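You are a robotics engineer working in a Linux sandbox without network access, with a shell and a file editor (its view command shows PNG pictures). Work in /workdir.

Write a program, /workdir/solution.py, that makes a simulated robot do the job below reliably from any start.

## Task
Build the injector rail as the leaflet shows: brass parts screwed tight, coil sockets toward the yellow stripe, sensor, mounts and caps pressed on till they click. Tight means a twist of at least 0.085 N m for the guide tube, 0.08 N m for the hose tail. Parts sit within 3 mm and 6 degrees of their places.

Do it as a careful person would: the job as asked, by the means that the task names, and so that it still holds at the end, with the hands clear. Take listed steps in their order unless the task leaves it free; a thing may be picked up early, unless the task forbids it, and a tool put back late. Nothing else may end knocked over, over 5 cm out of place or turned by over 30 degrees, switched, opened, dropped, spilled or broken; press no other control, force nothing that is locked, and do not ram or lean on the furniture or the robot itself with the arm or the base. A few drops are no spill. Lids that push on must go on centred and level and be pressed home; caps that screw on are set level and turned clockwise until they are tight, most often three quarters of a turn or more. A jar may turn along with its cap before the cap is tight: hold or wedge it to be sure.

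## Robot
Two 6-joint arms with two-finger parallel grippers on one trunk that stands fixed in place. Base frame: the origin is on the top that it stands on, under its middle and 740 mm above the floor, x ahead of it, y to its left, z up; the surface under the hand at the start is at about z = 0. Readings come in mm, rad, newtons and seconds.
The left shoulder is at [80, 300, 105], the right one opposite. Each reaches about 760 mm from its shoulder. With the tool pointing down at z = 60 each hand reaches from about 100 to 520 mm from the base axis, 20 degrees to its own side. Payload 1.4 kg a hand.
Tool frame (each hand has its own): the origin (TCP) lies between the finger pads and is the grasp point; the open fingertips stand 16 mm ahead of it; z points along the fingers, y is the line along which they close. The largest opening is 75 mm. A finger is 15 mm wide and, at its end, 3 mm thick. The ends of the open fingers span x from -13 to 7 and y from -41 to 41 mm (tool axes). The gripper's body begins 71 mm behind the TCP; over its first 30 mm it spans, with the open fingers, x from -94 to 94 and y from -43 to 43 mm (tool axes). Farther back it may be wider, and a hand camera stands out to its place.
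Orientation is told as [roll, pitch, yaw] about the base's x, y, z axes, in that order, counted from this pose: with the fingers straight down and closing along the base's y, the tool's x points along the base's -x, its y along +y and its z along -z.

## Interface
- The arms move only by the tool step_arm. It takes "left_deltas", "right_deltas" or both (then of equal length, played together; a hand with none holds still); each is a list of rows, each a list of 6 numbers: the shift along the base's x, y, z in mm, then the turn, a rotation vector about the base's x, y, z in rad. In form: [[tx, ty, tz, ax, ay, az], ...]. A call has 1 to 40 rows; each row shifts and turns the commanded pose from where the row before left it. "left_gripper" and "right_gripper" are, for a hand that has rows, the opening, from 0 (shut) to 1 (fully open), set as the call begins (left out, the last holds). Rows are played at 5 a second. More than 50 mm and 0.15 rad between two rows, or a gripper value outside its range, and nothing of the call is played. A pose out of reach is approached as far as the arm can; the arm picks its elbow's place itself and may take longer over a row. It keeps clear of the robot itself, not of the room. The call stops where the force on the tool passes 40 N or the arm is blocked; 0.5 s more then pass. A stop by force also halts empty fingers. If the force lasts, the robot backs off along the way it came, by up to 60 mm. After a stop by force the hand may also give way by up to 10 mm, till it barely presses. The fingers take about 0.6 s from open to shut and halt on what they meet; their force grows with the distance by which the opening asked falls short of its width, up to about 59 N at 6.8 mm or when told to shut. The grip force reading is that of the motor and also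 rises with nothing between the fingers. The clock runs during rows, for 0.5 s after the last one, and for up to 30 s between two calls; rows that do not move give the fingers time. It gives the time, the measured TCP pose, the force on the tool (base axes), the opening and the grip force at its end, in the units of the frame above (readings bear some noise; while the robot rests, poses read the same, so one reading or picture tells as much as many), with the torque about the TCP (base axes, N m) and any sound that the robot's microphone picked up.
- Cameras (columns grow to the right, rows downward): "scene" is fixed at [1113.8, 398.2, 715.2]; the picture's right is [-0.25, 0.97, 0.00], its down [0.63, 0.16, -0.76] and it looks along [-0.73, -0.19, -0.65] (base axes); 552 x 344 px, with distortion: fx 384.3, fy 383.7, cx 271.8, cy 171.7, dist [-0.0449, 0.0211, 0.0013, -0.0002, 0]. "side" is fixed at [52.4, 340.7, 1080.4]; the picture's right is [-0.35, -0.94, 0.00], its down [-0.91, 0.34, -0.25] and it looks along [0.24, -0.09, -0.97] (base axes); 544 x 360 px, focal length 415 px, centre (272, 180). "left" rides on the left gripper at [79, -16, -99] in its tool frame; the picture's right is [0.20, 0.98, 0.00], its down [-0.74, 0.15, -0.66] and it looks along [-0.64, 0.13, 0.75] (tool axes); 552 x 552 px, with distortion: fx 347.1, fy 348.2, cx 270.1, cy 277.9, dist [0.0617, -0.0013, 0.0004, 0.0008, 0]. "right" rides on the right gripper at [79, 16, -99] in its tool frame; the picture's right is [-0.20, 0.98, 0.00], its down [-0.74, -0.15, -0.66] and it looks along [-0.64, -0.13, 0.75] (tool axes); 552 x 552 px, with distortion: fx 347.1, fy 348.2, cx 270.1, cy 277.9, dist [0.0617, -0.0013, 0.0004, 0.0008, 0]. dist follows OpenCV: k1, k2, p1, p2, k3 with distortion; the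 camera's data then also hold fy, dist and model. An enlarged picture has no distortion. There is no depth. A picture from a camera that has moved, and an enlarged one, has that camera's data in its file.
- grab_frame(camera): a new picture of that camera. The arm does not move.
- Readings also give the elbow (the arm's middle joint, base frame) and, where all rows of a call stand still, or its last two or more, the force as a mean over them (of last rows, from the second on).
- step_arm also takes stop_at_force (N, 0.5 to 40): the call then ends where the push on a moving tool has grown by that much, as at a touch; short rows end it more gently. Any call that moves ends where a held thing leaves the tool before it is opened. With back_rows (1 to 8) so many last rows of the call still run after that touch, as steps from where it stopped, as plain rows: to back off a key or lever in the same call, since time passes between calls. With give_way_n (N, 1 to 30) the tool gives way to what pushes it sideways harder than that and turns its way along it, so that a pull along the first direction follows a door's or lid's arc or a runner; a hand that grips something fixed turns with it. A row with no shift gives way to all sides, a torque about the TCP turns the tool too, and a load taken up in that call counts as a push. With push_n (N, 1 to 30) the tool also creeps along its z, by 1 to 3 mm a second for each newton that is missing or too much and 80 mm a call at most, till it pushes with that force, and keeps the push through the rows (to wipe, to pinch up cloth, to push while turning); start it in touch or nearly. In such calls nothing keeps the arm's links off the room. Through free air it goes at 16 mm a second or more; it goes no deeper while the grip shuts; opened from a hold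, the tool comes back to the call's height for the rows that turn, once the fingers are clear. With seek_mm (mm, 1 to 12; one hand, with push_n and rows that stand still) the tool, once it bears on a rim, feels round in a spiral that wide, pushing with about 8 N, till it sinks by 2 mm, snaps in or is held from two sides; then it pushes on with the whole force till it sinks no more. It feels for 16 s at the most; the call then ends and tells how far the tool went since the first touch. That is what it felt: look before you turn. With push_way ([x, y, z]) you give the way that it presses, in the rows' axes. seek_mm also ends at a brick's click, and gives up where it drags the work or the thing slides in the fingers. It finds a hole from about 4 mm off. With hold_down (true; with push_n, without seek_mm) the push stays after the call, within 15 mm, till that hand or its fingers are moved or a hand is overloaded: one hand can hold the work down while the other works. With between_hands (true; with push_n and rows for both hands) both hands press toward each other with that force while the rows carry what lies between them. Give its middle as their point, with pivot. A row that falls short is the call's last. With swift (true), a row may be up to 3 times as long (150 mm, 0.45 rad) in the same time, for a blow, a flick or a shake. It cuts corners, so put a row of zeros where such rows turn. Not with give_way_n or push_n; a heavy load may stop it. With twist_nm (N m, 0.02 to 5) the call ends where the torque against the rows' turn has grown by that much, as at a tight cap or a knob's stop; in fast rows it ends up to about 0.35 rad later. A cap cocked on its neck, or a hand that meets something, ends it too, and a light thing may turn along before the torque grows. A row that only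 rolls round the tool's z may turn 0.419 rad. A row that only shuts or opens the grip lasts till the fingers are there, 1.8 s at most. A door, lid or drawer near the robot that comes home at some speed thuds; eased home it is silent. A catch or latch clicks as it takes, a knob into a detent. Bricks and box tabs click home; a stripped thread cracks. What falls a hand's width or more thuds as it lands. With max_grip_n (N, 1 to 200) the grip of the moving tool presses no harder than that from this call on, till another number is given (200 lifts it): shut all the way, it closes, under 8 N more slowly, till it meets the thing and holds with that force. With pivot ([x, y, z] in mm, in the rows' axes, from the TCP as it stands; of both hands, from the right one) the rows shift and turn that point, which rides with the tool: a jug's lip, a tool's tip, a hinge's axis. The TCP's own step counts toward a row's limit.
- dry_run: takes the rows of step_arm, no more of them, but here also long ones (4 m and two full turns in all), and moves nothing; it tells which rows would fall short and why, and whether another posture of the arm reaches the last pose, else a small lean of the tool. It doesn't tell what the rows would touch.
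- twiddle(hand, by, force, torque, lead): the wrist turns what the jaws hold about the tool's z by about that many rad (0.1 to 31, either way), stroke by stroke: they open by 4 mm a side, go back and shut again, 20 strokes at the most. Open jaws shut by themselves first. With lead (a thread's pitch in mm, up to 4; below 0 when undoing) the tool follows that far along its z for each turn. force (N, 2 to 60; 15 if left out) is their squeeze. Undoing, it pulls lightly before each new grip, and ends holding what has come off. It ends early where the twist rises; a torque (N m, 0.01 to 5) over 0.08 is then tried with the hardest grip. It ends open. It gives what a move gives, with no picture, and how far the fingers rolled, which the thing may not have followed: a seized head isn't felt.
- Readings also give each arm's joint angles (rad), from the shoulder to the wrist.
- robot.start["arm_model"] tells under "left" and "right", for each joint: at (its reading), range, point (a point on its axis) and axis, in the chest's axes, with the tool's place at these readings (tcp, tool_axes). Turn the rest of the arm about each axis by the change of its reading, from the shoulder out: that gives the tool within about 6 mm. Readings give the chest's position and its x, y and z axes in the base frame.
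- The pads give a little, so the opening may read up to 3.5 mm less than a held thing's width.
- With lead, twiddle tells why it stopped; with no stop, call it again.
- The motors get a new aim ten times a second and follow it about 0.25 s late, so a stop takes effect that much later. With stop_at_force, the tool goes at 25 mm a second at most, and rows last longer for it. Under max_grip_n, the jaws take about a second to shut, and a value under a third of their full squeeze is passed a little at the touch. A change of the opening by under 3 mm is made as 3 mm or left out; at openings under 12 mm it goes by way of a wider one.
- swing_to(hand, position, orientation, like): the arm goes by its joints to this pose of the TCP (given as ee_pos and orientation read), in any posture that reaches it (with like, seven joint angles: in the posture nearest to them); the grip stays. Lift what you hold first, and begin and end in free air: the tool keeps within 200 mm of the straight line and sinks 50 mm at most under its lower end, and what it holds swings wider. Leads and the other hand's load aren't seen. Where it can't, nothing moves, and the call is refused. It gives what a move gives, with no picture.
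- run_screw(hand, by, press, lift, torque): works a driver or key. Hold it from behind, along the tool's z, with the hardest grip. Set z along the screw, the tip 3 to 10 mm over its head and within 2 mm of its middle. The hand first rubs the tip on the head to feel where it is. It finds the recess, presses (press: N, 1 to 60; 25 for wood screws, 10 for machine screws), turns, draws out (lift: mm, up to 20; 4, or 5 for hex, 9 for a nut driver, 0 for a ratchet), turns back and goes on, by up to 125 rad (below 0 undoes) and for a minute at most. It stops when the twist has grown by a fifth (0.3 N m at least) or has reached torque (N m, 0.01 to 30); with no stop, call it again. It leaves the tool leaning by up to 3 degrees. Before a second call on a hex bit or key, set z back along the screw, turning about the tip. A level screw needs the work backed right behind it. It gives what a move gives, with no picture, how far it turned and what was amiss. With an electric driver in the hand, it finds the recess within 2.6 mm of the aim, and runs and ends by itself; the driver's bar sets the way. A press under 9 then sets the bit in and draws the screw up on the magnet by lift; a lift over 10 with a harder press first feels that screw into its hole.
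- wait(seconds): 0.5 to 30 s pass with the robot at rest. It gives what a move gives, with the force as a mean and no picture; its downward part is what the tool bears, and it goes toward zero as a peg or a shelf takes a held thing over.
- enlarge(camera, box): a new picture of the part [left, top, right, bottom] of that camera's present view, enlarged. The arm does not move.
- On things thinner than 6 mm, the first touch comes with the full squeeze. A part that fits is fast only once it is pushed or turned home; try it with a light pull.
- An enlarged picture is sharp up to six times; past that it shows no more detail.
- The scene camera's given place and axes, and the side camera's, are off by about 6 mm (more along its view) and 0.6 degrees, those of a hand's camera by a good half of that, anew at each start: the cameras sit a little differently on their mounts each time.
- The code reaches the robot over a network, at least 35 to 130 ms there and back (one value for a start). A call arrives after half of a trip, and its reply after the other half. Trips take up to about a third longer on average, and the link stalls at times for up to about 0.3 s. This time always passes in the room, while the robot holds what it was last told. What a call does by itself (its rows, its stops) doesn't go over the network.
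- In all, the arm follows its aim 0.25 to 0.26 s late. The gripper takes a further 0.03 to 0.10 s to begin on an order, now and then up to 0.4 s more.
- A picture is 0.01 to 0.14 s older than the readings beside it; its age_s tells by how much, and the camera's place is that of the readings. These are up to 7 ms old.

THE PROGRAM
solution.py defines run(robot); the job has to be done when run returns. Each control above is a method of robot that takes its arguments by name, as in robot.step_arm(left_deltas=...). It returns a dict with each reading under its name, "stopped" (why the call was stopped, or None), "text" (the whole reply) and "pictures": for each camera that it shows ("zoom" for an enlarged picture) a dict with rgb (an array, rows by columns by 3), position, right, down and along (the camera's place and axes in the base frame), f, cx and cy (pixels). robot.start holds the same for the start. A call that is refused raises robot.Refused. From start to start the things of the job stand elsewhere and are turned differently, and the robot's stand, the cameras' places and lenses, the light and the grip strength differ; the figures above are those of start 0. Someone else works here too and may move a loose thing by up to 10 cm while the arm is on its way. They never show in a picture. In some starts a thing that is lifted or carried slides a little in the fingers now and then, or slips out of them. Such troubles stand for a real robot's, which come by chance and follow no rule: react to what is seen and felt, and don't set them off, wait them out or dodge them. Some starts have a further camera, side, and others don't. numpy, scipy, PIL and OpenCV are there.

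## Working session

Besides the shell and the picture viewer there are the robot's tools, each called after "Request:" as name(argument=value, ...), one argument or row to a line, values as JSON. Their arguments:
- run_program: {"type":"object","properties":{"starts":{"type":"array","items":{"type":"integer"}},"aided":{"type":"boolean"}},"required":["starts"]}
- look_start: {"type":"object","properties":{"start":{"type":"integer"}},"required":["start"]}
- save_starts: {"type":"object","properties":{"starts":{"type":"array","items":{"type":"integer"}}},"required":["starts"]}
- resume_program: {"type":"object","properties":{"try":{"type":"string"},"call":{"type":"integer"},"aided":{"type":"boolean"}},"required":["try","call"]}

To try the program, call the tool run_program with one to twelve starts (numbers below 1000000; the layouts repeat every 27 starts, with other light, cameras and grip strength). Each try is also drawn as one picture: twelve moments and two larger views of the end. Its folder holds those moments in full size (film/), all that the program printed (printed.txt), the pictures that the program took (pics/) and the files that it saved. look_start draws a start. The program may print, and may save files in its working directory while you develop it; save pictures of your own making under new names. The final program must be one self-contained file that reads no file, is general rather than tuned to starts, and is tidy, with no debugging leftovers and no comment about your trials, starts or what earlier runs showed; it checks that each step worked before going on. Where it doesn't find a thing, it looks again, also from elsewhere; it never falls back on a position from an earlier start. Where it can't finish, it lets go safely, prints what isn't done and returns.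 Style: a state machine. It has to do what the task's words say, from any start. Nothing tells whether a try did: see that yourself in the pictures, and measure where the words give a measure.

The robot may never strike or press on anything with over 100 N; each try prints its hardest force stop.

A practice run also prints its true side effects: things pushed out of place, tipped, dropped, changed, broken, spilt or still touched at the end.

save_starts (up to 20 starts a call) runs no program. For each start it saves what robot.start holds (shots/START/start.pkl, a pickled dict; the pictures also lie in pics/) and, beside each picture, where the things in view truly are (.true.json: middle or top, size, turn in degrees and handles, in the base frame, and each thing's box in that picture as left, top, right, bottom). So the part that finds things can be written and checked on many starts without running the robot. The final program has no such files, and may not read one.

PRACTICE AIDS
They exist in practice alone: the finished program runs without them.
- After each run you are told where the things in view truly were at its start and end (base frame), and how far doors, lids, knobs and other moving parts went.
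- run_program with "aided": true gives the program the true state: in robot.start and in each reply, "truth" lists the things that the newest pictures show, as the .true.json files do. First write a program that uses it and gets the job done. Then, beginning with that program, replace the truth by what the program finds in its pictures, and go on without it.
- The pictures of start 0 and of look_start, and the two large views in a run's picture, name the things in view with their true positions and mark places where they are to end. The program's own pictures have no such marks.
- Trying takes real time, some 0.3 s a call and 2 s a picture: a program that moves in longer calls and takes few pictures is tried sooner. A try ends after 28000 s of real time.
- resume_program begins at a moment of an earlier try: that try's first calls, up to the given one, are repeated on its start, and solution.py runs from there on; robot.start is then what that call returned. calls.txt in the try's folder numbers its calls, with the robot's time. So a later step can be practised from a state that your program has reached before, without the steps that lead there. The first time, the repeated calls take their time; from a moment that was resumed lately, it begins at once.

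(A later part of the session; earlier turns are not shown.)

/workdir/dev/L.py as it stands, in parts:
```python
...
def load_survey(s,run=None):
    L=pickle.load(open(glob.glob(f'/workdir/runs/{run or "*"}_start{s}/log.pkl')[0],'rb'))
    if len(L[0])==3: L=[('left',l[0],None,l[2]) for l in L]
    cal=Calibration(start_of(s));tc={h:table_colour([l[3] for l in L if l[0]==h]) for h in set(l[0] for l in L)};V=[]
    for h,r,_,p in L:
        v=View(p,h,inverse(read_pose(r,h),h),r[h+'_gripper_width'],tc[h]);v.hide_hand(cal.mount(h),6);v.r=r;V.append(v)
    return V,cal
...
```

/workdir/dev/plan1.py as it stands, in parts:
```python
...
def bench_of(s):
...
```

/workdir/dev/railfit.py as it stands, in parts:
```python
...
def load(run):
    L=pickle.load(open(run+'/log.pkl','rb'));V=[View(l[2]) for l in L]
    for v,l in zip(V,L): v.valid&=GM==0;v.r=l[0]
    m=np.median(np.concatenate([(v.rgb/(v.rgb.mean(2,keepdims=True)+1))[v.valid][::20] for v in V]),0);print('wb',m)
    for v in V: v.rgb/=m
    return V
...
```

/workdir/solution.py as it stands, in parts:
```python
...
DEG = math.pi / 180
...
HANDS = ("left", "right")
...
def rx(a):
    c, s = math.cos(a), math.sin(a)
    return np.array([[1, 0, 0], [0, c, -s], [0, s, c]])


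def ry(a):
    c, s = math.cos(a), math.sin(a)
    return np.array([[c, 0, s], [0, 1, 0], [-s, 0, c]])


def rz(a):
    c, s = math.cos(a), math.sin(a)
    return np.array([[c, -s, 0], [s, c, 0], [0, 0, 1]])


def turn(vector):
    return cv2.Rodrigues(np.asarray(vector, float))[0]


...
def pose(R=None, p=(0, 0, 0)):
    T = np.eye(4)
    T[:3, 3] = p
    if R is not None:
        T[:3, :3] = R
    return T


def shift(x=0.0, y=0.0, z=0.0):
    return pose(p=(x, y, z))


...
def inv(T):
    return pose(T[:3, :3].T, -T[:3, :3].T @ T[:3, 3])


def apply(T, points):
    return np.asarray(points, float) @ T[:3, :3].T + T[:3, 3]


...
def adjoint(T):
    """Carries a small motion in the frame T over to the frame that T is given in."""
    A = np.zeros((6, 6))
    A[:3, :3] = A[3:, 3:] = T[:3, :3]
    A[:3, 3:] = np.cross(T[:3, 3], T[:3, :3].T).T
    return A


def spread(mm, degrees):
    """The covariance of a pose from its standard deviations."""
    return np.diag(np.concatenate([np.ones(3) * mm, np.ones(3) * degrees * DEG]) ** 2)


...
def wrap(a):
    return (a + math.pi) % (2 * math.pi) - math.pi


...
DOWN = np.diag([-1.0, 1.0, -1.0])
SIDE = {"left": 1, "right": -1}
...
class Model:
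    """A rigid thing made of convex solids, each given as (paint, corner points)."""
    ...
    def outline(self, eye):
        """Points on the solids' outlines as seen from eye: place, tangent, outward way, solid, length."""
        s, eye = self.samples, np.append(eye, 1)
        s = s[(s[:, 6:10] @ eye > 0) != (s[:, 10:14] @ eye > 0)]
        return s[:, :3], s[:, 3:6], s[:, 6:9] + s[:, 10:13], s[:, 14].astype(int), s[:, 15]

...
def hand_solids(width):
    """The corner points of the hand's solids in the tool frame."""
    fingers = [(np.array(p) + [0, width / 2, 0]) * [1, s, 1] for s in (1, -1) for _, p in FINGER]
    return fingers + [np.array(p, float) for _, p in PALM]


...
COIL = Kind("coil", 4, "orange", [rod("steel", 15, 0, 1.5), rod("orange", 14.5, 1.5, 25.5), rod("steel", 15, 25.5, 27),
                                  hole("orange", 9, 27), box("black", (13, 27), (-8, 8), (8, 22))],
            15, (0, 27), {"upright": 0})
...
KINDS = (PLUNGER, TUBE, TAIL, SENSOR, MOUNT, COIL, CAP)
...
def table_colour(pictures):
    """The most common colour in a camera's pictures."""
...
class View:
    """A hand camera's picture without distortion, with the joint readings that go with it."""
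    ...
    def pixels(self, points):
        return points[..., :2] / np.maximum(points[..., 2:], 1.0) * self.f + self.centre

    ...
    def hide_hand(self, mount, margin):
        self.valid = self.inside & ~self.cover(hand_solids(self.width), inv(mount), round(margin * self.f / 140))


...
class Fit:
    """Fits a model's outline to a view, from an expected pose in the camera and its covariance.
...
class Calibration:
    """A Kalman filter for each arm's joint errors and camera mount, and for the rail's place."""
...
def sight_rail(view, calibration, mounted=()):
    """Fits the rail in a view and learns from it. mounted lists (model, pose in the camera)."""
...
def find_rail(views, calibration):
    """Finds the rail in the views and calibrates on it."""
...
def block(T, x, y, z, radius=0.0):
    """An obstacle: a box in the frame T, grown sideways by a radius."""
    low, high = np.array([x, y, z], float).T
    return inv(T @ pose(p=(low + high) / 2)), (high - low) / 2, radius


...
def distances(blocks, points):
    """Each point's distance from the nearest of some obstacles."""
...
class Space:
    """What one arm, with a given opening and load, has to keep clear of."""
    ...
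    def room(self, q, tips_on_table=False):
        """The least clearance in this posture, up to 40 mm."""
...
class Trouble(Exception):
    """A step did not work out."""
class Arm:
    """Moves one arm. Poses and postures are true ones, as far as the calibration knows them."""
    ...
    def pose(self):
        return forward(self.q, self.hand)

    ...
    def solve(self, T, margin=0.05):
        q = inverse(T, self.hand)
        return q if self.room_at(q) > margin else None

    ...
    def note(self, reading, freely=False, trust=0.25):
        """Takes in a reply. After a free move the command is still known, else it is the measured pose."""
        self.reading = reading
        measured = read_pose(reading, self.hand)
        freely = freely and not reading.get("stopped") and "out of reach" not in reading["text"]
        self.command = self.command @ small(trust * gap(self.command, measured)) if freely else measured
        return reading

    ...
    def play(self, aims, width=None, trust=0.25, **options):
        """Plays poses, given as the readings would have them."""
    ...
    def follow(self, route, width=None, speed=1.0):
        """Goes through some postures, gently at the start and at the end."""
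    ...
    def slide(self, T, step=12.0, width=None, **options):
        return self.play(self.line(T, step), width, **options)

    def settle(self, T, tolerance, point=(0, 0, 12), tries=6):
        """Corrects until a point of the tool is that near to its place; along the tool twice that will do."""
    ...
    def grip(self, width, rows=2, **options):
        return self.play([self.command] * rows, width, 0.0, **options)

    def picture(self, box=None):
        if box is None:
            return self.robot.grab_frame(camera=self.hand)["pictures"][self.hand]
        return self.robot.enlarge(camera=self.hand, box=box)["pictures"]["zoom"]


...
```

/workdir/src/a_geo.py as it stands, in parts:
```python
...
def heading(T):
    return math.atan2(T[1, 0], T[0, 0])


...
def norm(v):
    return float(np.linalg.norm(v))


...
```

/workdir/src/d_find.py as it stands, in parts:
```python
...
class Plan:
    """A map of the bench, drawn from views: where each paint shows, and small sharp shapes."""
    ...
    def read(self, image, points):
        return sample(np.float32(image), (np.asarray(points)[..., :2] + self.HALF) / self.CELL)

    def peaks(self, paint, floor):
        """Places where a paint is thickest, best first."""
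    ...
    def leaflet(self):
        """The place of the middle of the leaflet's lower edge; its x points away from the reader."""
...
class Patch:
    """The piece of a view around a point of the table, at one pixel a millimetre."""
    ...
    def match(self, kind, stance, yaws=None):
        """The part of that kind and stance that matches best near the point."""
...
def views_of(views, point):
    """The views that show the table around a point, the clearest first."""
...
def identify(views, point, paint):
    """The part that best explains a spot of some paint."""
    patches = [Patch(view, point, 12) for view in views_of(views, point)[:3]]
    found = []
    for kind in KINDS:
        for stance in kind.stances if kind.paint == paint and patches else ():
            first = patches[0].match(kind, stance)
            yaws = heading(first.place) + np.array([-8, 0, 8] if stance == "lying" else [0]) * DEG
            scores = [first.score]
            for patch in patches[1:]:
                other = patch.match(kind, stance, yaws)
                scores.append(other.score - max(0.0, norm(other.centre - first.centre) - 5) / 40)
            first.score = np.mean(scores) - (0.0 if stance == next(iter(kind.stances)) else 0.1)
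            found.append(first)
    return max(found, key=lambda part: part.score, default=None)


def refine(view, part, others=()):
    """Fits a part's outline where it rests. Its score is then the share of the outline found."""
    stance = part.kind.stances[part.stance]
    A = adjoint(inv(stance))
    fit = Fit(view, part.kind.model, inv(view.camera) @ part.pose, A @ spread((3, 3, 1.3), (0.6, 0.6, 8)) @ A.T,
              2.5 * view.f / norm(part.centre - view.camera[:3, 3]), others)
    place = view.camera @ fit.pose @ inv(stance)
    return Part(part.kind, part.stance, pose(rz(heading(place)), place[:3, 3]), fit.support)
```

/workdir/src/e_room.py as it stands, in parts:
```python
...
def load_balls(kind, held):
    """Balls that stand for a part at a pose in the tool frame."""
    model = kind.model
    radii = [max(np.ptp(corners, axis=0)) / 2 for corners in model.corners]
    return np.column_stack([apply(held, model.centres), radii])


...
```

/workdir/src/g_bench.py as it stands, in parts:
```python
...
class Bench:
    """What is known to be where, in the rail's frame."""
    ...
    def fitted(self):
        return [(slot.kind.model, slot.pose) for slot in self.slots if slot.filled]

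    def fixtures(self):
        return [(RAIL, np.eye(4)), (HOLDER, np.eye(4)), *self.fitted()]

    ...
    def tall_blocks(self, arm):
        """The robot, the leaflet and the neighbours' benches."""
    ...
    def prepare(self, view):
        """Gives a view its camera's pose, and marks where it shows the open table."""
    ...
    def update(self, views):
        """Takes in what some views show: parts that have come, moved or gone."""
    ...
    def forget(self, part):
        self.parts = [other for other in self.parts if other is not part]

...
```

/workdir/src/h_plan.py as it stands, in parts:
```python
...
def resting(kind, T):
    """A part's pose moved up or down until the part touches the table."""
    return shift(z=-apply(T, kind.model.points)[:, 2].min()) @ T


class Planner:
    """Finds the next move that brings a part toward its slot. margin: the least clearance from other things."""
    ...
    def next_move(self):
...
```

```bash
cd /workdir && export OMP_NUM_THREADS=1 OPENBLAS_NUM_THREADS=1; timeout 550 python dev/plan1.py 2 3 4 5 > /tmp/o1 2>&1 & timeout 550 python dev/plan1.py 8 9 10 11 > /tmp/o2 2>&1; wait; cat /tmp/o1 /tmp/o2; cat > /tmp/c.py <<'E'
exec(open('/workdir/dev/plan1.py').read().split("if __name__")[0])
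B,arms=bench_of(0);V,_=load_survey(0,'007');V=[B.prepare(v) for v in V if v.hand=='left'];P=Plan(V)
for p in P.peaks('orange',.02)[:8]:
    c=identify(V,[*p,0],'orange');print(p,c and c.score,P.read(P.maps['orange'],p[None,None]))
for p in B.parts: print(p.kind.name,p.stance,p.centre,round(p.score,2))
E
python /tmp/c.py | head -20
```

```text
2 [7, 4, 1, 1, 3, 4, 5] 22s pl:l2 pl:l2 pl:l2 pl:l9 gu:l21Ll14Ul1 gu:l21Ll15Ul1 gu:l22Ll15Ul1 gu:l21Ll15Ul1 mo:l20Ul3 mo:l30Ll17Ul3 se:l4 ho:l23Ll15Ul0 co:l15Ul0 co:l16Ul3 co:l3 co:l9Ul3 ca:l2 ca:l2 ca:l2 ca:l4
3 [7, 4, 1, 1, 2, 6, 4] 307s pl:l23Ul9 pl:r7 pl:l7 pl:FAIL(r759) gu:l28Ll22Ul8 gu:l19Ul6 gu:l27Ll20Ul5 gu:l18Ul4 mo:r22Ur7[162s] mo:l27Ll18Ul4 se:FAIL(r671) ho:l33Ll16Ul1 co:l19Ur7[68s] co:r15Ur9[58s] co:l14Ul8 co:l13Ul7 ca:l8 ca:l8 ca:l21Ul6 ca:FAIL(r701)
4 [8, 4, 1, 1, 2, 4, 4] 19s pl:l2 pl:l2 pl:l2 pl:l3 gu:l22Ll15Ul2 gu:l22Ll16Ul2 gu:l24Ll16Ul2 gu:l16Ul3 mo:l24Ll17Ul2 mo:l23Ll17Ul3 se:l5 ho:l23Ll17Ul1 co:l11Ul1 co:FAIL(r708) co:l8 co:l8 ca:l3 ca:l3 ca:l3 ca:l3
5 [9, 4, 1, 1, 2, 4, 4] 18s pl:l2 pl:l2 pl:l2 pl:l3 gu:l27Ll16Ul2 gu:l15Ul2 gu:l17Ul2 gu:l32Ll15Ul2 mo:l17Ul2 mo:l23Ll17Ul3 se:l6 ho:l27Ll15Ul0 co:FAIL(r659) co:l13Ul3 co:l5 co:l17Ul4 ca:l2 ca:l3 ca:l3 ca:l3
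8 [8, 4, 1, 1, 2, 4, 4] 22s pl:l9 pl:l3 pl:l2 pl:l37Ll14Ul2 gu:l15Ul2 gu:l22Ll15Ul2 gu:l15Ul2 gu:l45Ll16Ul2 mo:l25Ll17Ul3 mo:l17Ul2 se:l5 ho:l24Ll15Ul0 co:l2 co:l16Ul4 co:l13Ul3 co:l3 ca:l3 ca:l16Ul3 ca:l4 ca:l5
9 [6, 4, 1, 1, 2, 4, 4] 16s pl:l2 pl:l2 pl:l2 pl:l3 gu:l15Ul2 gu:l15Ul2 gu:l24Ll16Ul2 gu:l24Ll16Ul2 mo:l22Ul3 mo:l17Ul3 se:l11Ll5 ho:l16Ul0 co:l16Ul1 co:l11Ul3 co:l5 co:l5 ca:l3 ca:l3 ca:l3 ca:l3
10 [7, 4, 1, 1, 2, 4, 5] 15s pl:l9 pl:l2 pl:l2 pl:l8 gu:l17Ul2 gu:l24Ll15Ul2 gu:l17Ul2 gu:l21Ll15Ul2 mo:l23Ul3 mo:l18Ul3 se:l5 ho:l15Ul0 co:l9Ul1 co:l17Ul4 co:l4 co:l9 ca:l3 ca:l4 ca:l4 ca:l6
11 [8, 4, 1, 1, 2, 4, 6] 18s pl:l2 pl:l2 pl:l17Ul2 pl:l2 gu:l23Ll14Ul1 gu:l21Ll14Ul1 gu:l14Ul1 gu:l16Ul1 mo:l23Ll17Ul3 mo:l30Ll17Ul3 se:l11Ll5 ho:l17Ul0 co:l2 co:l9Ul3 co:l3 co:l4 ca:l2 ca:l2 ca:l2 ca:l6
[ -68. -504.] -0.05162275387054857 [[0.97]]
[ -18. -540.] 0.36436065382020094 [[0.9]]
[102. -52.] 0.7443152357910775 [[0.42]]
[ 44. 250.] 0.08771728957858893 [[0.22]]
[-144.  -64.] 0.6316165295508793 [[0.51]]
[118.  94.] 0.6662616215162908 [[0.16]]
[-148.  538.] -0.33598940555129336 [[0.]]
[-120.  210.] -1.0 [[0.15]]
guide tube lying [317.02 337.8   10.31] 0.86
guide tube lying [-114.77  221.2    10.31] 0.84
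guide tube lying [-64.48 323.67  10.31] 0.8
guide tube lying [ 20.23 345.81  10.31] 0.85
hose tail lying [ 170.67 -199.58    9.6 ] 0.63
mount lying [ -52.36 -434.1    10.  ] 0.79
mount lying [  89.63 -270.39   10.  ] 0.82
sensor lying [-118.11 -125.92    9.  ] 0.8
coil upright [110.78 -55.44  13.43] 0.74
coil upright [-138.91  -64.75   13.43] 0.63
coil upright [126.02  98.64  13.43] 0.67
cap upright [  56.31 -318.48    7.5 ] 0.74
```

```bash
cd /workdir && python - <<'E'
import pickle,numpy as np
L=pickle.load(open('dev/layouts.pkl','rb'))
for s in range(27):
    o=[]
    for t in L[s]:
        c=np.array(t['centre'][:2]);r=min(np.linalg.norm(c-[60,300]),np.linalg.norm(c-[60,-300]))
        if r>590: o.append('%s r%d (%d,%d) yaw-out %d'%(t['name'][-6:],r,*c,(t['yaw']-np.degrees(np.arctan2(c[1]-300,c[0]-60))+180)%360-180))
    if o: print(s,*o,sep=' | ')
E
```

```text
0 | e tube r613 (653,457) yaw-out 82
1 | il cap r599 (619,84) yaw-out -125
2 | r coil r635 (577,670) yaw-out 75 | r coil r592 (491,707) yaw-out 51
3 | lunger r755 (769,-39) yaw-out -82 | il cap r702 (714,-43) yaw-out 28 | il cap r645 (687,147) yaw-out 79
4 | r coil r701 (634,704) yaw-out -1
5 | r coil r663 (474,818) yaw-out 164 | e tube r614 (547,675) yaw-out -29
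6 | e tube r638 (635,578) yaw-out -114
9 | r coil r637 (421,825) yaw-out 96
11 | e tube r652 (643,592) yaw-out 155
12 | e tube r610 (485,738) yaw-out 151
13 | e tube r714 (571,800) yaw-out -12
16 | e tube r628 (628,569) yaw-out 10
19 | e tube r639 (536,727) yaw-out 172 | il cap r608 (604,27) yaw-out -98
23 | r coil r603 (594,582) yaw-out 70 | e tube r678 (619,685) yaw-out 12
24 | r coil r667 (559,743) yaw-out -81
25 | e tube r619 (666,431) yaw-out 38
```

```bash
cd /workdir && python - <<'E'
s=open('src/d_find.py').read()
a=s.index("    patches = [Patch(view, point, 12)");b=s.index("def refine(")
s=s[:a]+'''    views, found = views_of(views, point)[:3], []
    patch = views and Patch(views[0], point, 20 if paint == "orange" else 12)
    for kind in KINDS:
        for stance in kind.stances if kind.paint == paint and views else ():
            first = patch.match(kind, stance)
            yaws = heading(first.place) + np.array([-8, 0, 8] if stance == "lying" else [0]) * DEG
            scores = [first.score]
            if first.score > 0.2:
                scores += [Patch(view, first.place[:3, 3], 6).match(kind, stance, yaws).score for view in views[1:]]
            first.score = np.mean(scores) - (0.0 if stance == next(iter(kind.stances)) else 0.1)
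            found.append(first)
    return max(found, key=lambda part: part.score, default=None)


'''+s[b:]
open('src/d_find.py','w').write(s)
E
cat > src/i_eyes.py <<'E'
# ------------------------------------------------------------------- looking

BLANKET = block(np.eye(4), (-900, 900), (-900, 900), (0, 30))
SURVEY_SWINGS = {"left": np.arange(-1.0, 1.9, 0.4), "right": np.arange(1.0, -1.1, -0.4)}
HELD_SPREAD = spread((1.0, 0.5, 0.8), (0.7, 1.5, 1.0))
SLIPPED_SPREAD = spread((4.0, 0.7, 5.0), (1.0, 12.0, 2.0))


def survey_posture(hand, swing):
    return np.array([swing, -0.1, 1.45, 1.45, -0.45 * SIDE[hand], 1.57 * SIDE[hand]])


def park_posture(hand):
    return np.array([0.5 * SIDE[hand], -0.6, 1.9, 1.45, 0, 0])


class Eyes:
    """Takes the hand cameras where they can see, and measures things in their pictures."""

    def __init__(self, bench):
        self.bench, self.calibration = bench, bench.calibration

    def travel(self, arm, q, width=None, load=()):
        space = Space(arm, self.bench.blocks(arm) + [BLANKET], max(arm.width, width or 0), load)
        route = space.route(arm.q, q)
        if route is None:
            raise Trouble("no clear way for the arm")
        arm.parked = False
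        stopped = arm.follow(route, width).get("stopped")
        if stopped:
            raise Trouble("the arm was stopped: " + stopped)

    def view(self, arm, picture, masked=True):
        view = View(picture, arm.hand, arm.read_q, arm.width, arm.table)
        if masked:
            view.hide_hand(self.calibration.mount(arm.hand), 4)
        view.camera = self.calibration.camera(view)
        return view

    def zoom(self, arm, point, span, masked=True):
        """An enlarged view of a ball around a point."""
        lens = arm.robot.start["pictures"][arm.hand]
        place = apply(inv(arm.pose @ self.calibration.mount(arm.hand)), point)
        size = np.array(lens["rgb"].shape[1::-1])
        half = int(np.clip(span * lens["f"] / place[2], size[0] / 11, size.min() / 2))
        centre = np.clip(place[:2] / place[2] * lens["f"] + [lens["cx"], lens["cy"]], half, size - half).astype(int)
        return self.view(arm, arm.picture([int(x) for x in (*(centre - half), *(centre + half))]), masked)

    def look(self, arm, others=()):
        """A view of the bench, and the rail's fit in it if it shows. others: (model, pose) of more things."""
        view = self.view(arm, arm.picture())
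        things = [(model, inv(view.camera) @ T) for model, T in [*self.bench.fitted(), *others]]
        fit = sight_rail(view, self.calibration, things)
        return self.bench.prepare(view), fit

    def viewpoints(self, arm, point, ranges):
        """Postures that show a point in the free half of the picture: (posture, angle from above, range)."""
        blocks, mount = self.bench.blocks(arm), self.calibration.mount(arm.hand)
        space, tall = Space(arm, blocks + [BLANKET], arm.width), self.bench.tall_blocks(arm)
        out = math.atan2(*(point - arm.shoulder)[1::-1])
        for tilt, lean, roll, distance in itertools.product((-20, -5, 10, 25, 40), (0, 22, -22, 44, -44),
                                                            (0, 35, -35, 70, -70, 105, -105), ranges):
            R = rz(out) @ ry(-tilt * DEG) @ rx(lean * DEG) @ rz(roll * DEG) @ DOWN
            ray = R @ mount[:3, :3] @ [0, -0.33, 0.944]
            q = arm.solve(pose(R, point - ray * distance - R @ mount[:3, 3]), 0.08) if ray[2] < -0.5 else None
            sight = point - np.outer(np.arange(30, distance, 20), ray)
            if q is not None and distances(tall, sight).min() > 15 and space.room(q) > 18:
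                yield q, math.acos(-ray[2]), distance

    def go_and_look(self, arm, point, slant=32 * DEG, avoid=()):
        """Looks at a point from nearby, at about some angle from above, and not from postures already used."""
        def cost(option):
            q, angle_from_above, distance = option
            used = sum(max(0.0, 1 - norm(q - other)) for other in avoid)
            return abs(angle_from_above - slant) * 4 + distance / 120 + norm(q - arm.q) / 2 + used * 6
        for ranges in ((210, 270), (340, 420, 500)):
            for q, _, _ in sorted(self.viewpoints(arm, point, ranges), key=cost)[:4]:
                if Space(arm, self.bench.blocks(arm) + [BLANKET], arm.width).route(arm.q, q):
                    self.travel(arm, q)
                    return self.look(arm)
        raise Trouble("no place to look from")

    def survey(self, arm):
        """Views of the table all around an arm, from high up."""
        shots, swings = [], SURVEY_SWINGS[arm.hand]
        for swing in swings if abs(arm.q[0] - swings[0]) < abs(arm.q[0] - swings[-1]) else swings[::-1]:
            if arm.calibrated and not shots:
                self.travel(arm, survey_posture(arm.hand, swing), 0)
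            arm.parked = False
            arm.follow([arm.q, survey_posture(arm.hand, swing)], 0)
            shots.append((arm.picture(), arm.read_q, arm.width))
        if arm.table is None:
            arm.table = table_colour([picture for picture, _, _ in shots])
        views = [View(picture, arm.hand, q, width, arm.table) for picture, q, width in shots]
        for view in views:
            view.hide_hand(self.calibration.mount(arm.hand), 6)
        return views

    def calibrate(self, arm, count=9):
        """Looks at the rail from postures that differ as much as they can. Gives the views."""
        options = [q for y in (-70, 70) for q, slant, _ in self.viewpoints(arm, np.array([0, y, 20]), (200, 290, 380))]
        chosen, views, fits = [arm.q], [], 0
        while options and len(chosen) <= count:
            chosen.append(max(options, key=lambda q: min(norm((q - c) * [1, 1, 1, 1, 1, 0.6]) for c in chosen)))
        todo = chosen[1:]
        while todo:
            q = todo.pop(int(np.argmin([norm(q - arm.q) for q in todo])))
            if Space(arm, self.bench.blocks(arm) + [BLANKET], arm.width).route(arm.q, q):
                self.travel(arm, q)
                view, fit = self.look(arm)
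                views.append(view)
                fits += fit is not None
        arm.calibrated = fits >= 4
        return views

    def loose_part(self, arm, part):
        """Measures a part that should be under the hand; None if it isn't there."""
        view = self.zoom(arm, part.centre, 48)
        others = [(model, inv(view.camera) @ T) for model, T in self.bench.fixtures()]
        turned = part.stance == "lying" or part.kind is COIL
        yaws = heading(part.place) + np.arange(-24, 25, 8) * DEG if turned else None
        found = refine(view, Patch(view, part.place[:3, 3], 16).match(part.kind, part.stance, yaws), others)
        return found if found.score > 0.4 else None

    def held_part(self, arm, kind, held, view=None):
        """Measures a part's pose in the tool's frame, from where it should be; None if it isn't seen there."""
        if view is None:
            view = self.zoom(arm, apply(arm.pose @ held, (0, 0, kind.length / 2)), 36, masked=False)
        view.valid, to_camera, A = view.inside, inv(self.calibration.mount(arm.hand)), adjoint(inv(held))
        hand = [(Model([("unsure", corners) for corners in hand_solids(2 * kind.radius)], spacing=500), to_camera)]
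        fits = [Fit(view, kind.model, to_camera @ held, A @ covariance @ A.T, reach * view.f / 130, hand)
                for covariance, reach in ((HELD_SPREAD, 2.0), (SLIPPED_SPREAD, 7.0))]
        fit = fits[1] if fits[1].support > fits[0].support + 0.08 else fits[0]
        return inv(to_camera) @ fit.pose if fit.support > 0.35 else None

    def seated_part(self, view, camera, slot):
        """Measures the part in a slot: its pose in the slot's frame and the share of its outline found."""
        things = [(model, inv(camera) @ T) for model, T in self.bench.fixtures() if T is not slot.pose]
        best = None
        for height in np.arange(0, min(slot.entry - slot.pose[2, 3] + 2, 14), 3.0):
            for yaw in np.arange(0, 60, 15) * DEG if slot.fastening == "screw" else [0.0]:
                T = inv(camera) @ slot.pose @ pose(rz(yaw), (0, 0, height))
                fit = Fit(view, slot.kind.model, T, spread((0.5, 0.5, 3), (1.5, 1.5, 8)),
                          2.5 * view.f / norm(T[:3, 3]), things)
                if best is None or fit.support > best.support:
                    best = fit
        return inv(slot.pose) @ camera @ best.pose, best.support


E
cat > src/j_job.py <<'E'
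# ------------------------------------------------------------------- the job

class Job:
    """The state machine. Each state is a method that returns the next state."""

    def __init__(self, robot):
        self.calibration = Calibration(robot.start)
        self.arms = [Arm(robot, hand, self.calibration) for hand in HANDS]
        self.bench = Bench(self.calibration, self.arms)
        self.eyes = Eyes(self.bench)
        self.arm = self.arms[0]
        self.slot = self.part = self.move = self.held = None
        self.offset = np.eye(4)

    def run(self):
        state = self.start
        while state:
            try:
                state = state()
            except Trouble as trouble:
                print("Trouble:", trouble)
                state = self.recover

    def use(self, arm):
        for other in self.arms:
            if other is not arm and not other.parked:
                self.eyes.travel(other, park_posture(other.hand))
                other.parked = True
        self.arm = arm
        return arm

    def start(self):
        for arm in self.arms:
            arm.follow([arm.q, np.array([arm.q[0], -0.1, 1.45, 1.45, 0, 0])], 0)
        self.arms[1].follow([self.arms[1].q, park_posture("right")])
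        self.arms[1].parked = True
        views = self.eyes.survey(self.arm)
        if not find_rail(views, self.calibration):
            return None
        self.bench.leaflet = Plan([self.bench.prepare(view) for view in views]).leaflet()
        views += self.eyes.calibrate(self.arm)
        self.bench.leaflet = None
        self.bench.leaflet = Plan([self.bench.prepare(view) for view in views]).leaflet()
        self.bench.update([self.bench.prepare(view) for view in views])
        return self.choose_slot

    def choose_slot(self):
        self.slot = next((slot for slot in self.bench.slots if not slot.done and slot.failures < 4), None)
        return self.slot and self.find

    def find(self):
        parts = [part for part in self.bench.parts if part.kind is self.slot.kind]
        if not parts:
            raise Trouble("no " + self.slot.kind.name + " in sight")
        part = max(parts, key=lambda part: part.score - norm(part.centre - self.arm.shoulder) / 3000)
        view, _ = self.eyes.go_and_look(self.arm, part.centre)
        self.bench.forget(part)
        self.bench.update([view])
        self.part = next((other for other in self.bench.parts if other.kind is part.kind
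                          and norm(other.centre - part.centre) < 25), None)
        return self.plan if self.part else self.find

    def plan(self):
        arms = [arm for arm in self.arms if arm.calibrated]
        for margin in (4.0, 1.5):
            self.move = Planner(self.bench, arms, self.part, self.slot, margin).next_move()
            if self.move:
                return self.pick
        self.bench.forget(self.part)
        raise Trouble("no way to take the " + self.part.kind.name)

    def pick(self):
        arm, grasp, kind = self.use(self.move.arm), self.move.grasp, self.part.kind
        self.eyes.travel(arm, arm.solve(shift(z=PICK_HOVER) @ self.part.place @ grasp.tool, 0), self.move.opening)
        found = self.eyes.loose_part(arm, self.part)
        if found is None:
            return self.find
        place = found.place if found.stance == "lying" or kind is COIL else pose(self.part.place[:3, :3], found.place[:3, 3])
        T = place @ grasp.tool
        arm.slide(shift(z=PICK_HOVER - 10) @ T)
        arm.settle(shift(z=PICK_HOVER - 10) @ T, 2.0, tries=2)
        arm.slide(T, 8)
        arm.settle(T, 1.0, tries=3)
        held = inv(arm.pose) @ place @ kind.stances[found.stance]
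        arm.grip(0)
        self.bench.forget(self.part)
        self.held = centred(kind, held)
        arm.slide(shift(z=PICK_HOVER) @ T, 10)
        if arm.width < 2 * kind.radius - 5:
            self.held = None
            self.bench.parts.append(self.part)
            raise Trouble("missed the " + kind.name)
        held = self.eyes.held_part(arm, kind, self.held)
        self.held = self.held if held is None else held
        return self.align if self.move.into else self.set_down

    def set_down(self):
        arm, kind, move = self.arm, self.part.kind, self.move
        T = move.goal
        if move.result.stance != self.part.stance:
            T = resting(kind, T @ move.grasp.held) @ inv(self.held)
        self.eyes.travel(arm, arm.solve(shift(z=PICK_HOVER) @ T, 0), load=load_balls(kind, self.held))
        arm.slide(shift(z=6) @ T, 10)
        arm.slide(T, 3)
        arm.settle(T, 1.0, tries=2)
        arm.grip(move.opening)
        self.held = None
        self.bench.parts.append(move.result)
        self.part = move.result
        arm.slide(shift(z=PICK_HOVER) @ T, 10)
        return self.find

    def tool_for(self, height):
        """The tool's pose that holds the part over its slot with its foot at some height."""
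        now = self.offset @ self.arm.pose @ self.held
        yaw = heading(self.slot.pose if self.slot.kind is COIL else now)
        return inv(self.offset) @ pose(rz(yaw), (*self.slot.pose[:2, 3], height)) @ inv(self.held)

    def foot(self):
        return (self.offset @ self.arm.pose @ self.held)[:3, 3]

    def align(self):
        arm, slot, kind = self.arm, self.slot, self.slot.kind
        hover = slot.entry + SEAT_HOVER
        T = shift(z=hover + SEAT_HOVER + 4 - slot.pose[2, 3]) @ self.move.goal @ self.move.grasp.held @ inv(self.held)
        self.eyes.travel(arm, arm.solve(T, 0), load=load_balls(kind, self.held))
        self.offset = np.eye(4)
        arm.slide(self.tool_for(hover), 6)
        for _ in range(4):
            view, fit = self.eyes.look(arm, [(kind.model, arm.pose @ self.held)])
            held = self.eyes.held_part(arm, kind, self.held, view)
            if fit is None or held is None:
                continue
            self.offset, self.held = inv(fit.pose) @ inv(view.camera), held
            miss = norm(self.foot()[:2] - slot.pose[:2, 3])
            T = self.tool_for(hover - 3)
            arm.slide(T, 4)
            arm.settle(T, 0.5, self.held[:3, 3], 5)
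            if miss < 2.5:
                break
        return self.insert

    def insert(self):
        arm, slot = self.arm, self.slot
        for _ in range(3):
            arm.play([arm.command] * 3, push_n=25 if slot.fastening == "press" else 6, seek_mm=4, push_way=[0, 0, -1])
            if self.foot()[2] < slot.pose[2, 3] + (6.5 if slot.fastening == "screw" else 2.5):
                break
        slot.filled = True
        return self.screw if slot.fastening == "screw" else self.let_go

    def screw(self):
        return self.let_go

    def let_go(self):
        arm = self.arm
        arm.grip(2 * self.slot.kind.radius + LET_GO)
        self.held = None
        arm.slide(shift(z=45) @ arm.pose, 8)
        return self.check

    def check(self):
        view, fit = self.eyes.look(self.arm)
        camera = view.camera if fit is None else inv(fit.pose)
        T, support = self.eyes.seated_part(view, camera, self.slot)
        self.slot.done = True
        return self.choose_slot

    def recover(self):
        self.slot.failures += 1
        self.arm.grip(40)
        self.held = None
        self.arm.slide(shift(z=40) @ self.arm.pose)
        return self.choose_slot


def centred(kind, held):
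    """A part's pose in the tool's frame after the closing fingers have centred and squared it."""
    axis = held[:3, 2]
    point = apply(held, (0, 0, -(held[:3, 3] - [0, 0, PAD]) @ axis))
    square = turn(np.cross(axis, axis * [1, 0, 1] / norm(axis * [1, 0, 1])))
    return pose(square, point * [1, 0, 1]) @ shift(*-point) @ held


def run(robot):
    Job(robot).run()
E
cat > dev/hooks.py <<'E'


# ---- development hooks
import time as _time, traceback as _tb, pickle as _pk, os as _os
np.set_printoptions(precision=1,suppress=True,linewidth=200)
_LOG=open('log.txt','w');_T=[0.0];_IM=[];_N=[0]
def _log(*a): print('%6.1f'%_T[0],*a,file=_LOG,flush=True)
_print=print
def print(*a,**k):
    if 'file' in k: return _print(*a,**k)
    _log('PRINT',*a)
def _shot(view,fit,text,size=276):
    im=np.clip(view.rgb,0,255).astype('u1');k=1
    P=[]
    if fit is not None and hasattr(fit,'outline'):
        U=view.pixels(apply(fit.pose,fit.outline.points));lo,hi=U.min(0),U.max(0);c=(lo+hi)/2;h=max(60,(hi-lo).max()*.75);h=min(h,276);c=np.clip(c,h,552-h)
        k=size/2/h;im=cv2.warpAffine(im,np.float32([[k,0,-(c[0]-h)*k],[0,k,-(c[1]-h)*k]]),(size,size),flags=cv2.INTER_LINEAR)
        for u,e,st in zip((U-c+h)*k,fit.miss,fit.strength): cv2.circle(im,tuple(np.int32(u+.5)),1,(0,255,0) if abs(e)<max(1,view.f/500) and st>.3 else (255,0,0) if st>.3 else (255,0,255),-1)
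    else: im=cv2.resize(im,(size,size),interpolation=cv2.INTER_AREA)
    t='%d %s'%(_T[0],text);cv2.putText(im,t,(3,13),0,.42,(0,0,0),3);cv2.putText(im,t,(3,13),0,.42,(255,255,0),1)
    _os.makedirs('shots',exist_ok=True);cv2.imwrite('shot_%03d_%d_%s.jpg'%(_N[0],_T[0],text.split()[0]),im[...,::-1]);_N[0]+=1
_FITS=[];_fi=Fit.__init__
def _fit(self,view,model,*a,**k):
    _fi(self,view,model,*a,**k);self.view=view;self.model=model;_FITS.append(self);del _FITS[:-40]
Fit.__init__=_fit
def _wrap(cls,name,after):
    f=getattr(cls,name)
    def g(self,*a,**k):
        _FITS.clear();r=f(self,*a,**k);after(self,r,*a,**k);return r
    setattr(cls,name,g)
def _best(): return max(_FITS,key=lambda f:f.support)
def _ang(T): return 'p%s ax%s'%(T[:3,3],T[:3,2]*57.3)
def _lp(self,r,arm,part,*a):
    f=_best();_shot(f.view,f,'loose %.2f'%f.support);_log('  loose',part.kind.name,part.stance,'sup %.2f'%f.support,r and ('d%s z%.1f dyaw %.0f'%((r.centre-part.centre),r.place[2,3],wrap(heading(r.place)-heading(part.place))/DEG)))
_wrap(Eyes,'loose_part',_lp)
def _hp(self,r,arm,kind,held,view=None,*a,**k):
    f=_best();_shot(f.view,f,'held %.2f'%f.support);_log('  held',['%.2f'%x.support for x in _FITS],'w%.1f'%arm.width,'was',_ang(held),'now',None if r is None else _ang(r))
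_wrap(Eyes,'held_part',_hp)
def _sp(self,r,view,camera,slot,*a,**k):
    f=_best();_shot(f.view,f,'seated %.2f'%f.support);_log('  seated',slot.kind.name,_ang(r[0]),'yaw %.0f'%(heading(r[0])/DEG),'sup %.2f'%r[1])
_wrap(Eyes,'seated_part',_sp)
def _lk(self,r,*a,**k):
    f=_FITS[-1] if _FITS else None
    _log('  look','no rail' if f is None else '%s sup %.2f len %d sur %.1f'%('ok' if r[1] else 'REJ',f.support,f.length,f.surprise))
_wrap(Eyes,'look',_lk)
def _up(self,r,views):
    if len(views)>1: _log('  parts',*['%s/%s(%d,%d)%d'%(p.kind.name[:3],p.stance[0],*p.centre[:2],p.score*100) for p in self.parts])
    else: _shot(views[0],None,'inspect')
_wrap(Bench,'update',_up)
def _nm(self,r):
    _log('  plan',self.kind.name,self.part.stance,self.part.centre,'score %.2f'%self.part.score,r and '%s cost %.1f tilt %.0f skew %.0f sq %s open %d -> %s'%(r.arm.hand,r.cost,r.grasp.tilt/DEG,r.grasp.skew/DEG,r.grasp.square,r.opening,'slot' if r.into else (r.result.stance,r.result.centre)))
_wrap(Planner,'next_move',_nm)
def _st(self,r,*a,**k): _log('  settle %.1f'%r)
_wrap(Arm,'settle',_st)
class _Robot:
    def __init__(self,robot): self._r=robot;self.start=robot.start;self.Refused=robot.Refused;self.n=0;self.job=None
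    def __getattr__(self,name):
        f=getattr(self._r,name)
        def g(**k):
            r=f(**k);self.n+=1;_T[0]=r.get('t',_T[0]);j=self.job
            special={a:b for a,b in k.items() if a in('push_n','seek_mm','stop_at_force','twist_nm','by','torque','force','give_way_n')}
            if special or r.get('stopped') or r.get('sound') or 'out of reach' in r['text']:
                h=j.arm.hand;extra=[l for l in r['text'].split('\n') if not l.startswith(('t:','left_','right_','chest'))]
                _log('  #%d'%self.n,name,special,'F',np.array(r[h+'_contact_force']),'M',np.array(r[h+'_torque'])*100,'w',r[h+'_gripper_width'],'|',' '.join(extra)[:330])
            return r
        return g
_run=run
def run(robot):
    robot=_Robot(robot);job=robot.job=Job(robot);_setup(job)
    for name,f in list(vars(Job).items()):
        if name in _STATES:
            def g(self,f=f,name=name):
                _log(name.upper(),'#%d'%robot.n,self.slot and '%s %d'%(self.slot.kind.name,self.slot.pose[1,3]) if name in('find','check') else '')
                r=f(self)
                if name in('align','insert','screw') and self.held is not None: _log('  foot',self.foot()-self.slot.pose[:3,3],'ax',(self.offset@self.arm.pose@self.held)[:2,2]*57.3)
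                return r
            setattr(Job,name,g)
    try: job.run()
    except Exception: _log(_tb.format_exc());_print('CRASH',_tb.format_exc()[-300:])
    _print('t %d'%_T[0],''.join('.#'[s.done] for s in job.bench.slots),'fail',sum(s.failures for s in job.bench.slots))
_STATES={'start','find','plan','pick','set_down','align','insert','screw','let_go','check','recover','press','search','final_check','finish'}
def _setup(job): pass
E
cat > dev/x1.py <<'E'
def _setup(job):
    S=job.bench.slots;job.bench.slots=[S[i] for i in (1,2,5,8,10,11)]
def _screw(self):
    a=self.arm
    for k in range(3):
        a.note(a.robot.twiddle(hand=a.hand,by=6.3,lead=1.0,torque=0.12))
        _log('  z',(self.offset@a.pose@self.held)[:3,3]-self.slot.pose[:3,3],'q5 %.2f'%a.q[5])
    return self.let_go
Job.screw=_screw
E
cat src/*.py dev/hooks.py dev/x1.py > solution.py; python -c "import ast;ast.parse(open('solution.py').read())"; python -m pyflakes solution.py 2>/dev/null | head; grep -n "sound" runs/009_start0/printed.txt | head -3
```

```text
(no output)
```

Request:
run_program(
  starts=[9,10,11],
)

```text
start 9: the program ran to its end; ended at 502 s after 258 calls; force stops 0; side effects: none; picture: runs/012_start9/film.png
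truly, at the start (base frame, mm): plunger middle [397.0, 49.0, 13.0], turned -3.0 degrees; injector coil middle [500.0, 301.0, 14.0], turned 133.0 degrees; plunger middle [119.0, 92.0, 13.0], turned -109.0 degrees; injector coil middle [289.0, 692.0, 14.0], turned -80.0 degrees; plunger middle [392.0, 256.0, 13.0], turned -90.0 degrees; injector coil middle [421.0, 825.0, 14.0], turned 152.0 degrees; plunger middle [72.0, 131.0, 13.0], turned -27.0 degrees; injector coil middle [413.0, 395.0, 14.0], turned 21.0 degrees; guide tube middle [523.0, 504.0, 10.0], turned 80.0 degrees; coil cap middle [207.0, 459.0, 8.0], turned 55.0 degrees; guide tube middle [447.0, 576.0, 10.0], turned 51.0 degrees; coil cap middle [406.0, 300.0, 8.0], turned -161.0 degrees; guide tube middle [192.0, 522.0, 10.0], turned -164.0 degrees; coil cap middle [509.0, 231.0, 8.0], turned -179.0 degrees; guide tube middle [361.0, 714.0, 10.0], turned 174.0 degrees; coil cap middle [216.0, 18.0, 8.0], turned -136.0 degrees
truly, at the end (base frame, mm): injector coil middle [500.0, 301.0, 14.0], turned 133.0 degrees; plunger middle [328.0, 437.0, 51.0], turned -79.0 degrees; injector coil middle [289.0, 692.0, 14.0], turned -80.0 degrees; plunger middle [392.0, 256.0, 13.0], turned -90.0 degrees; injector coil middle [421.0, 825.0, 14.0], turned 152.0 degrees; injector coil middle [498.0, 403.0, 14.0], turned 28.0 degrees; guide tube middle [523.0, 504.0, 10.0], turned 80.0 degrees; coil cap middle [207.0, 459.0, 8.0], turned 55.0 degrees; guide tube middle [447.0, 576.0, 10.0], turned 51.0 degrees; coil cap middle [406.0, 300.0, 8.0], turned -161.0 degrees; guide tube middle [325.0, 395.0, 66.0], turned 99.0 degrees; coil cap middle [509.0, 231.0, 8.0], turned -179.0 degrees; guide tube middle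 [361.0, 714.0, 10.0], turned 174.0 degrees; coil cap middle [216.0, 18.0, 8.0], turned -136.0 degrees; hose tail middle [171.0, 375.0, 10.0], turned -104.0 degrees; temperature sensor middle [321.0, 312.0, 59.0], turned -128.0 degrees
t 501 #####. fail 4

start 10: the program ran to its end; ended at 25 s after 19 calls; force stops 0; side effects: none; picture: runs/012_start10/film.png
truly, at the start (base frame, mm): plunger middle [205.0, 233.0, 13.0], turned 69.0 degrees; injector coil middle [323.0, 530.0, 14.0], turned -49.0 degrees; plunger middle [260.0, 448.0, 13.0], turned 29.0 degrees; injector coil middle [506.0, 679.0, 14.0], turned -18.0 degrees; plunger middle [543.0, 95.0, 13.0], turned -31.0 degrees; injector coil middle [473.0, 334.0, 14.0], turned -82.0 degrees; plunger middle [214.0, 339.0, 13.0], turned 63.0 degrees; injector coil middle [431.0, 558.0, 14.0], turned 101.0 degrees; guide tube middle [406.0, 654.0, 10.0], turned 115.0 degrees; coil cap middle [452.0, -31.0, 8.0], turned 135.0 degrees; guide tube middle [98.0, 507.0, 10.0], turned -108.0 degrees; coil cap middle [440.0, 421.0, 8.0], turned 176.0 degrees; guide tube middle [214.0, 579.0, 10.0], turned -149.0 degrees; coil cap middle [502.0, 180.0, 8.0], turned -23.0 degrees; guide tube middle [161.0, 414.0, 10.0], turned 80.0 degrees; coil cap middle [444.0, 55.0, 8.0], turned 137.0 degrees
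truly, at the end (base frame, mm): plunger middle [205.0, 233.0, 13.0], turned 69.0 degrees; injector coil middle [323.0, 530.0, 14.0], turned -49.0 degrees; plunger middle [260.0, 448.0, 13.0], turned 29.0 degrees; injector coil middle [506.0, 679.0, 14.0], turned -18.0 degrees; plunger middle [543.0, 95.0, 13.0], turned -31.0 degrees; injector coil middle [473.0, 334.0, 14.0], turned -82.0 degrees; plunger middle [214.0, 339.0, 13.0], turned 63.0 degrees; injector coil middle [431.0, 558.0, 14.0], turned 101.0 degrees; guide tube middle [406.0, 654.0, 10.0], turned 115.0 degrees; coil cap middle [452.0, -31.0, 8.0], turned 135.0 degrees; guide tube middle [98.0, 507.0, 10.0], turned -108.0 degrees; coil cap middle [440.0, 421.0, 8.0], turned 176.0 degrees; guide tube middle [214.0, 579.0, 10.0], turned -149.0 degrees; coil cap middle [502.0, 180.0, 8.0], turned -23.0 degrees; guide tube middle [161.0, 414.0, 10.0], turned 80.0 degrees; coil cap middle [444.0, 55.0, 8.0], turned 137.0 degrees
t 24 ...... fail 0

start 11: the program ran to its end; ended at 603 s after 234 calls; force stops 1, the hardest at 40 N; side effects: ir sensor is still touched; picture: runs/012_start11/film.png
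truly, at the start (base frame, mm): plunger middle [527.0, -144.0, 13.0], turned 135.0 degrees; injector coil middle [521.0, 365.0, 14.0], turned -131.0 degrees; plunger middle [208.0, 171.0, 13.0], turned -29.0 degrees; injector coil middle [374.0, 592.0, 14.0], turned 105.0 degrees; plunger middle [423.0, 196.0, 13.0], turned 125.0 degrees; injector coil middle [498.0, 272.0, 14.0], turned -68.0 degrees; plunger middle [417.0, 102.0, 13.0], turned 56.0 degrees; injector coil middle [427.0, 330.0, 14.0], turned -157.0 degrees; guide tube middle [234.0, 478.0, 10.0], turned 99.0 degrees; coil cap middle [448.0, 151.0, 8.0], turned -158.0 degrees; guide tube middle [643.0, 592.0, 10.0], turned -178.0 degrees; coil cap middle [422.0, -79.0, 8.0], turned -76.0 degrees; guide tube middle [436.0, 455.0, 10.0], turned 83.0 degrees; coil cap middle [516.0, 219.0, 8.0], turned 161.0 degrees; guide tube middle [192.0, 275.0, 10.0], turned 30.0 degrees; coil cap middle [115.0, 184.0, 8.0], turned 155.0 degrees
truly, at the end (base frame, mm): plunger middle [527.0, -144.0, 13.0], turned 135.0 degrees; injector coil middle [521.0, 365.0, 14.0], turned -131.0 degrees; injector coil middle [374.0, 592.0, 14.0], turned 105.0 degrees; plunger middle [423.0, 196.0, 13.0], turned 125.0 degrees; injector coil middle [498.0, 272.0, 14.0], turned -68.0 degrees; plunger middle [343.0, 314.0, 51.0], turned 45.0 degrees; injector coil middle [427.0, 330.0, 14.0], turned -157.0 degrees; guide tube middle [234.0, 478.0, 10.0], turned 99.0 degrees; coil cap middle [448.0, 151.0, 8.0], turned -158.0 degrees; guide tube middle [643.0, 592.0, 10.0], turned -178.0 degrees; coil cap middle [422.0, -79.0, 8.0], turned -76.0 degrees; guide tube middle [436.0, 455.0, 10.0], turned 83.0 degrees; coil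 cap middle [516.0, 219.0, 8.0], turned 161.0 degrees; guide tube middle [342.0, 272.0, 66.0], turned 80.0 degrees; coil cap middle [115.0, 184.0, 8.0], turned 155.0 degrees; hose tail middle [506.0, 35.0, 10.0], turned 110.0 degrees
CRASH *k);self.n+=1;_T[0]=r.get('t',_T[0]);j=self.job
           ~~~~~~~~~~~~^^
Refused: row 1 steps farther than a row can; nothing moved

t 602 #####. fail 0
```

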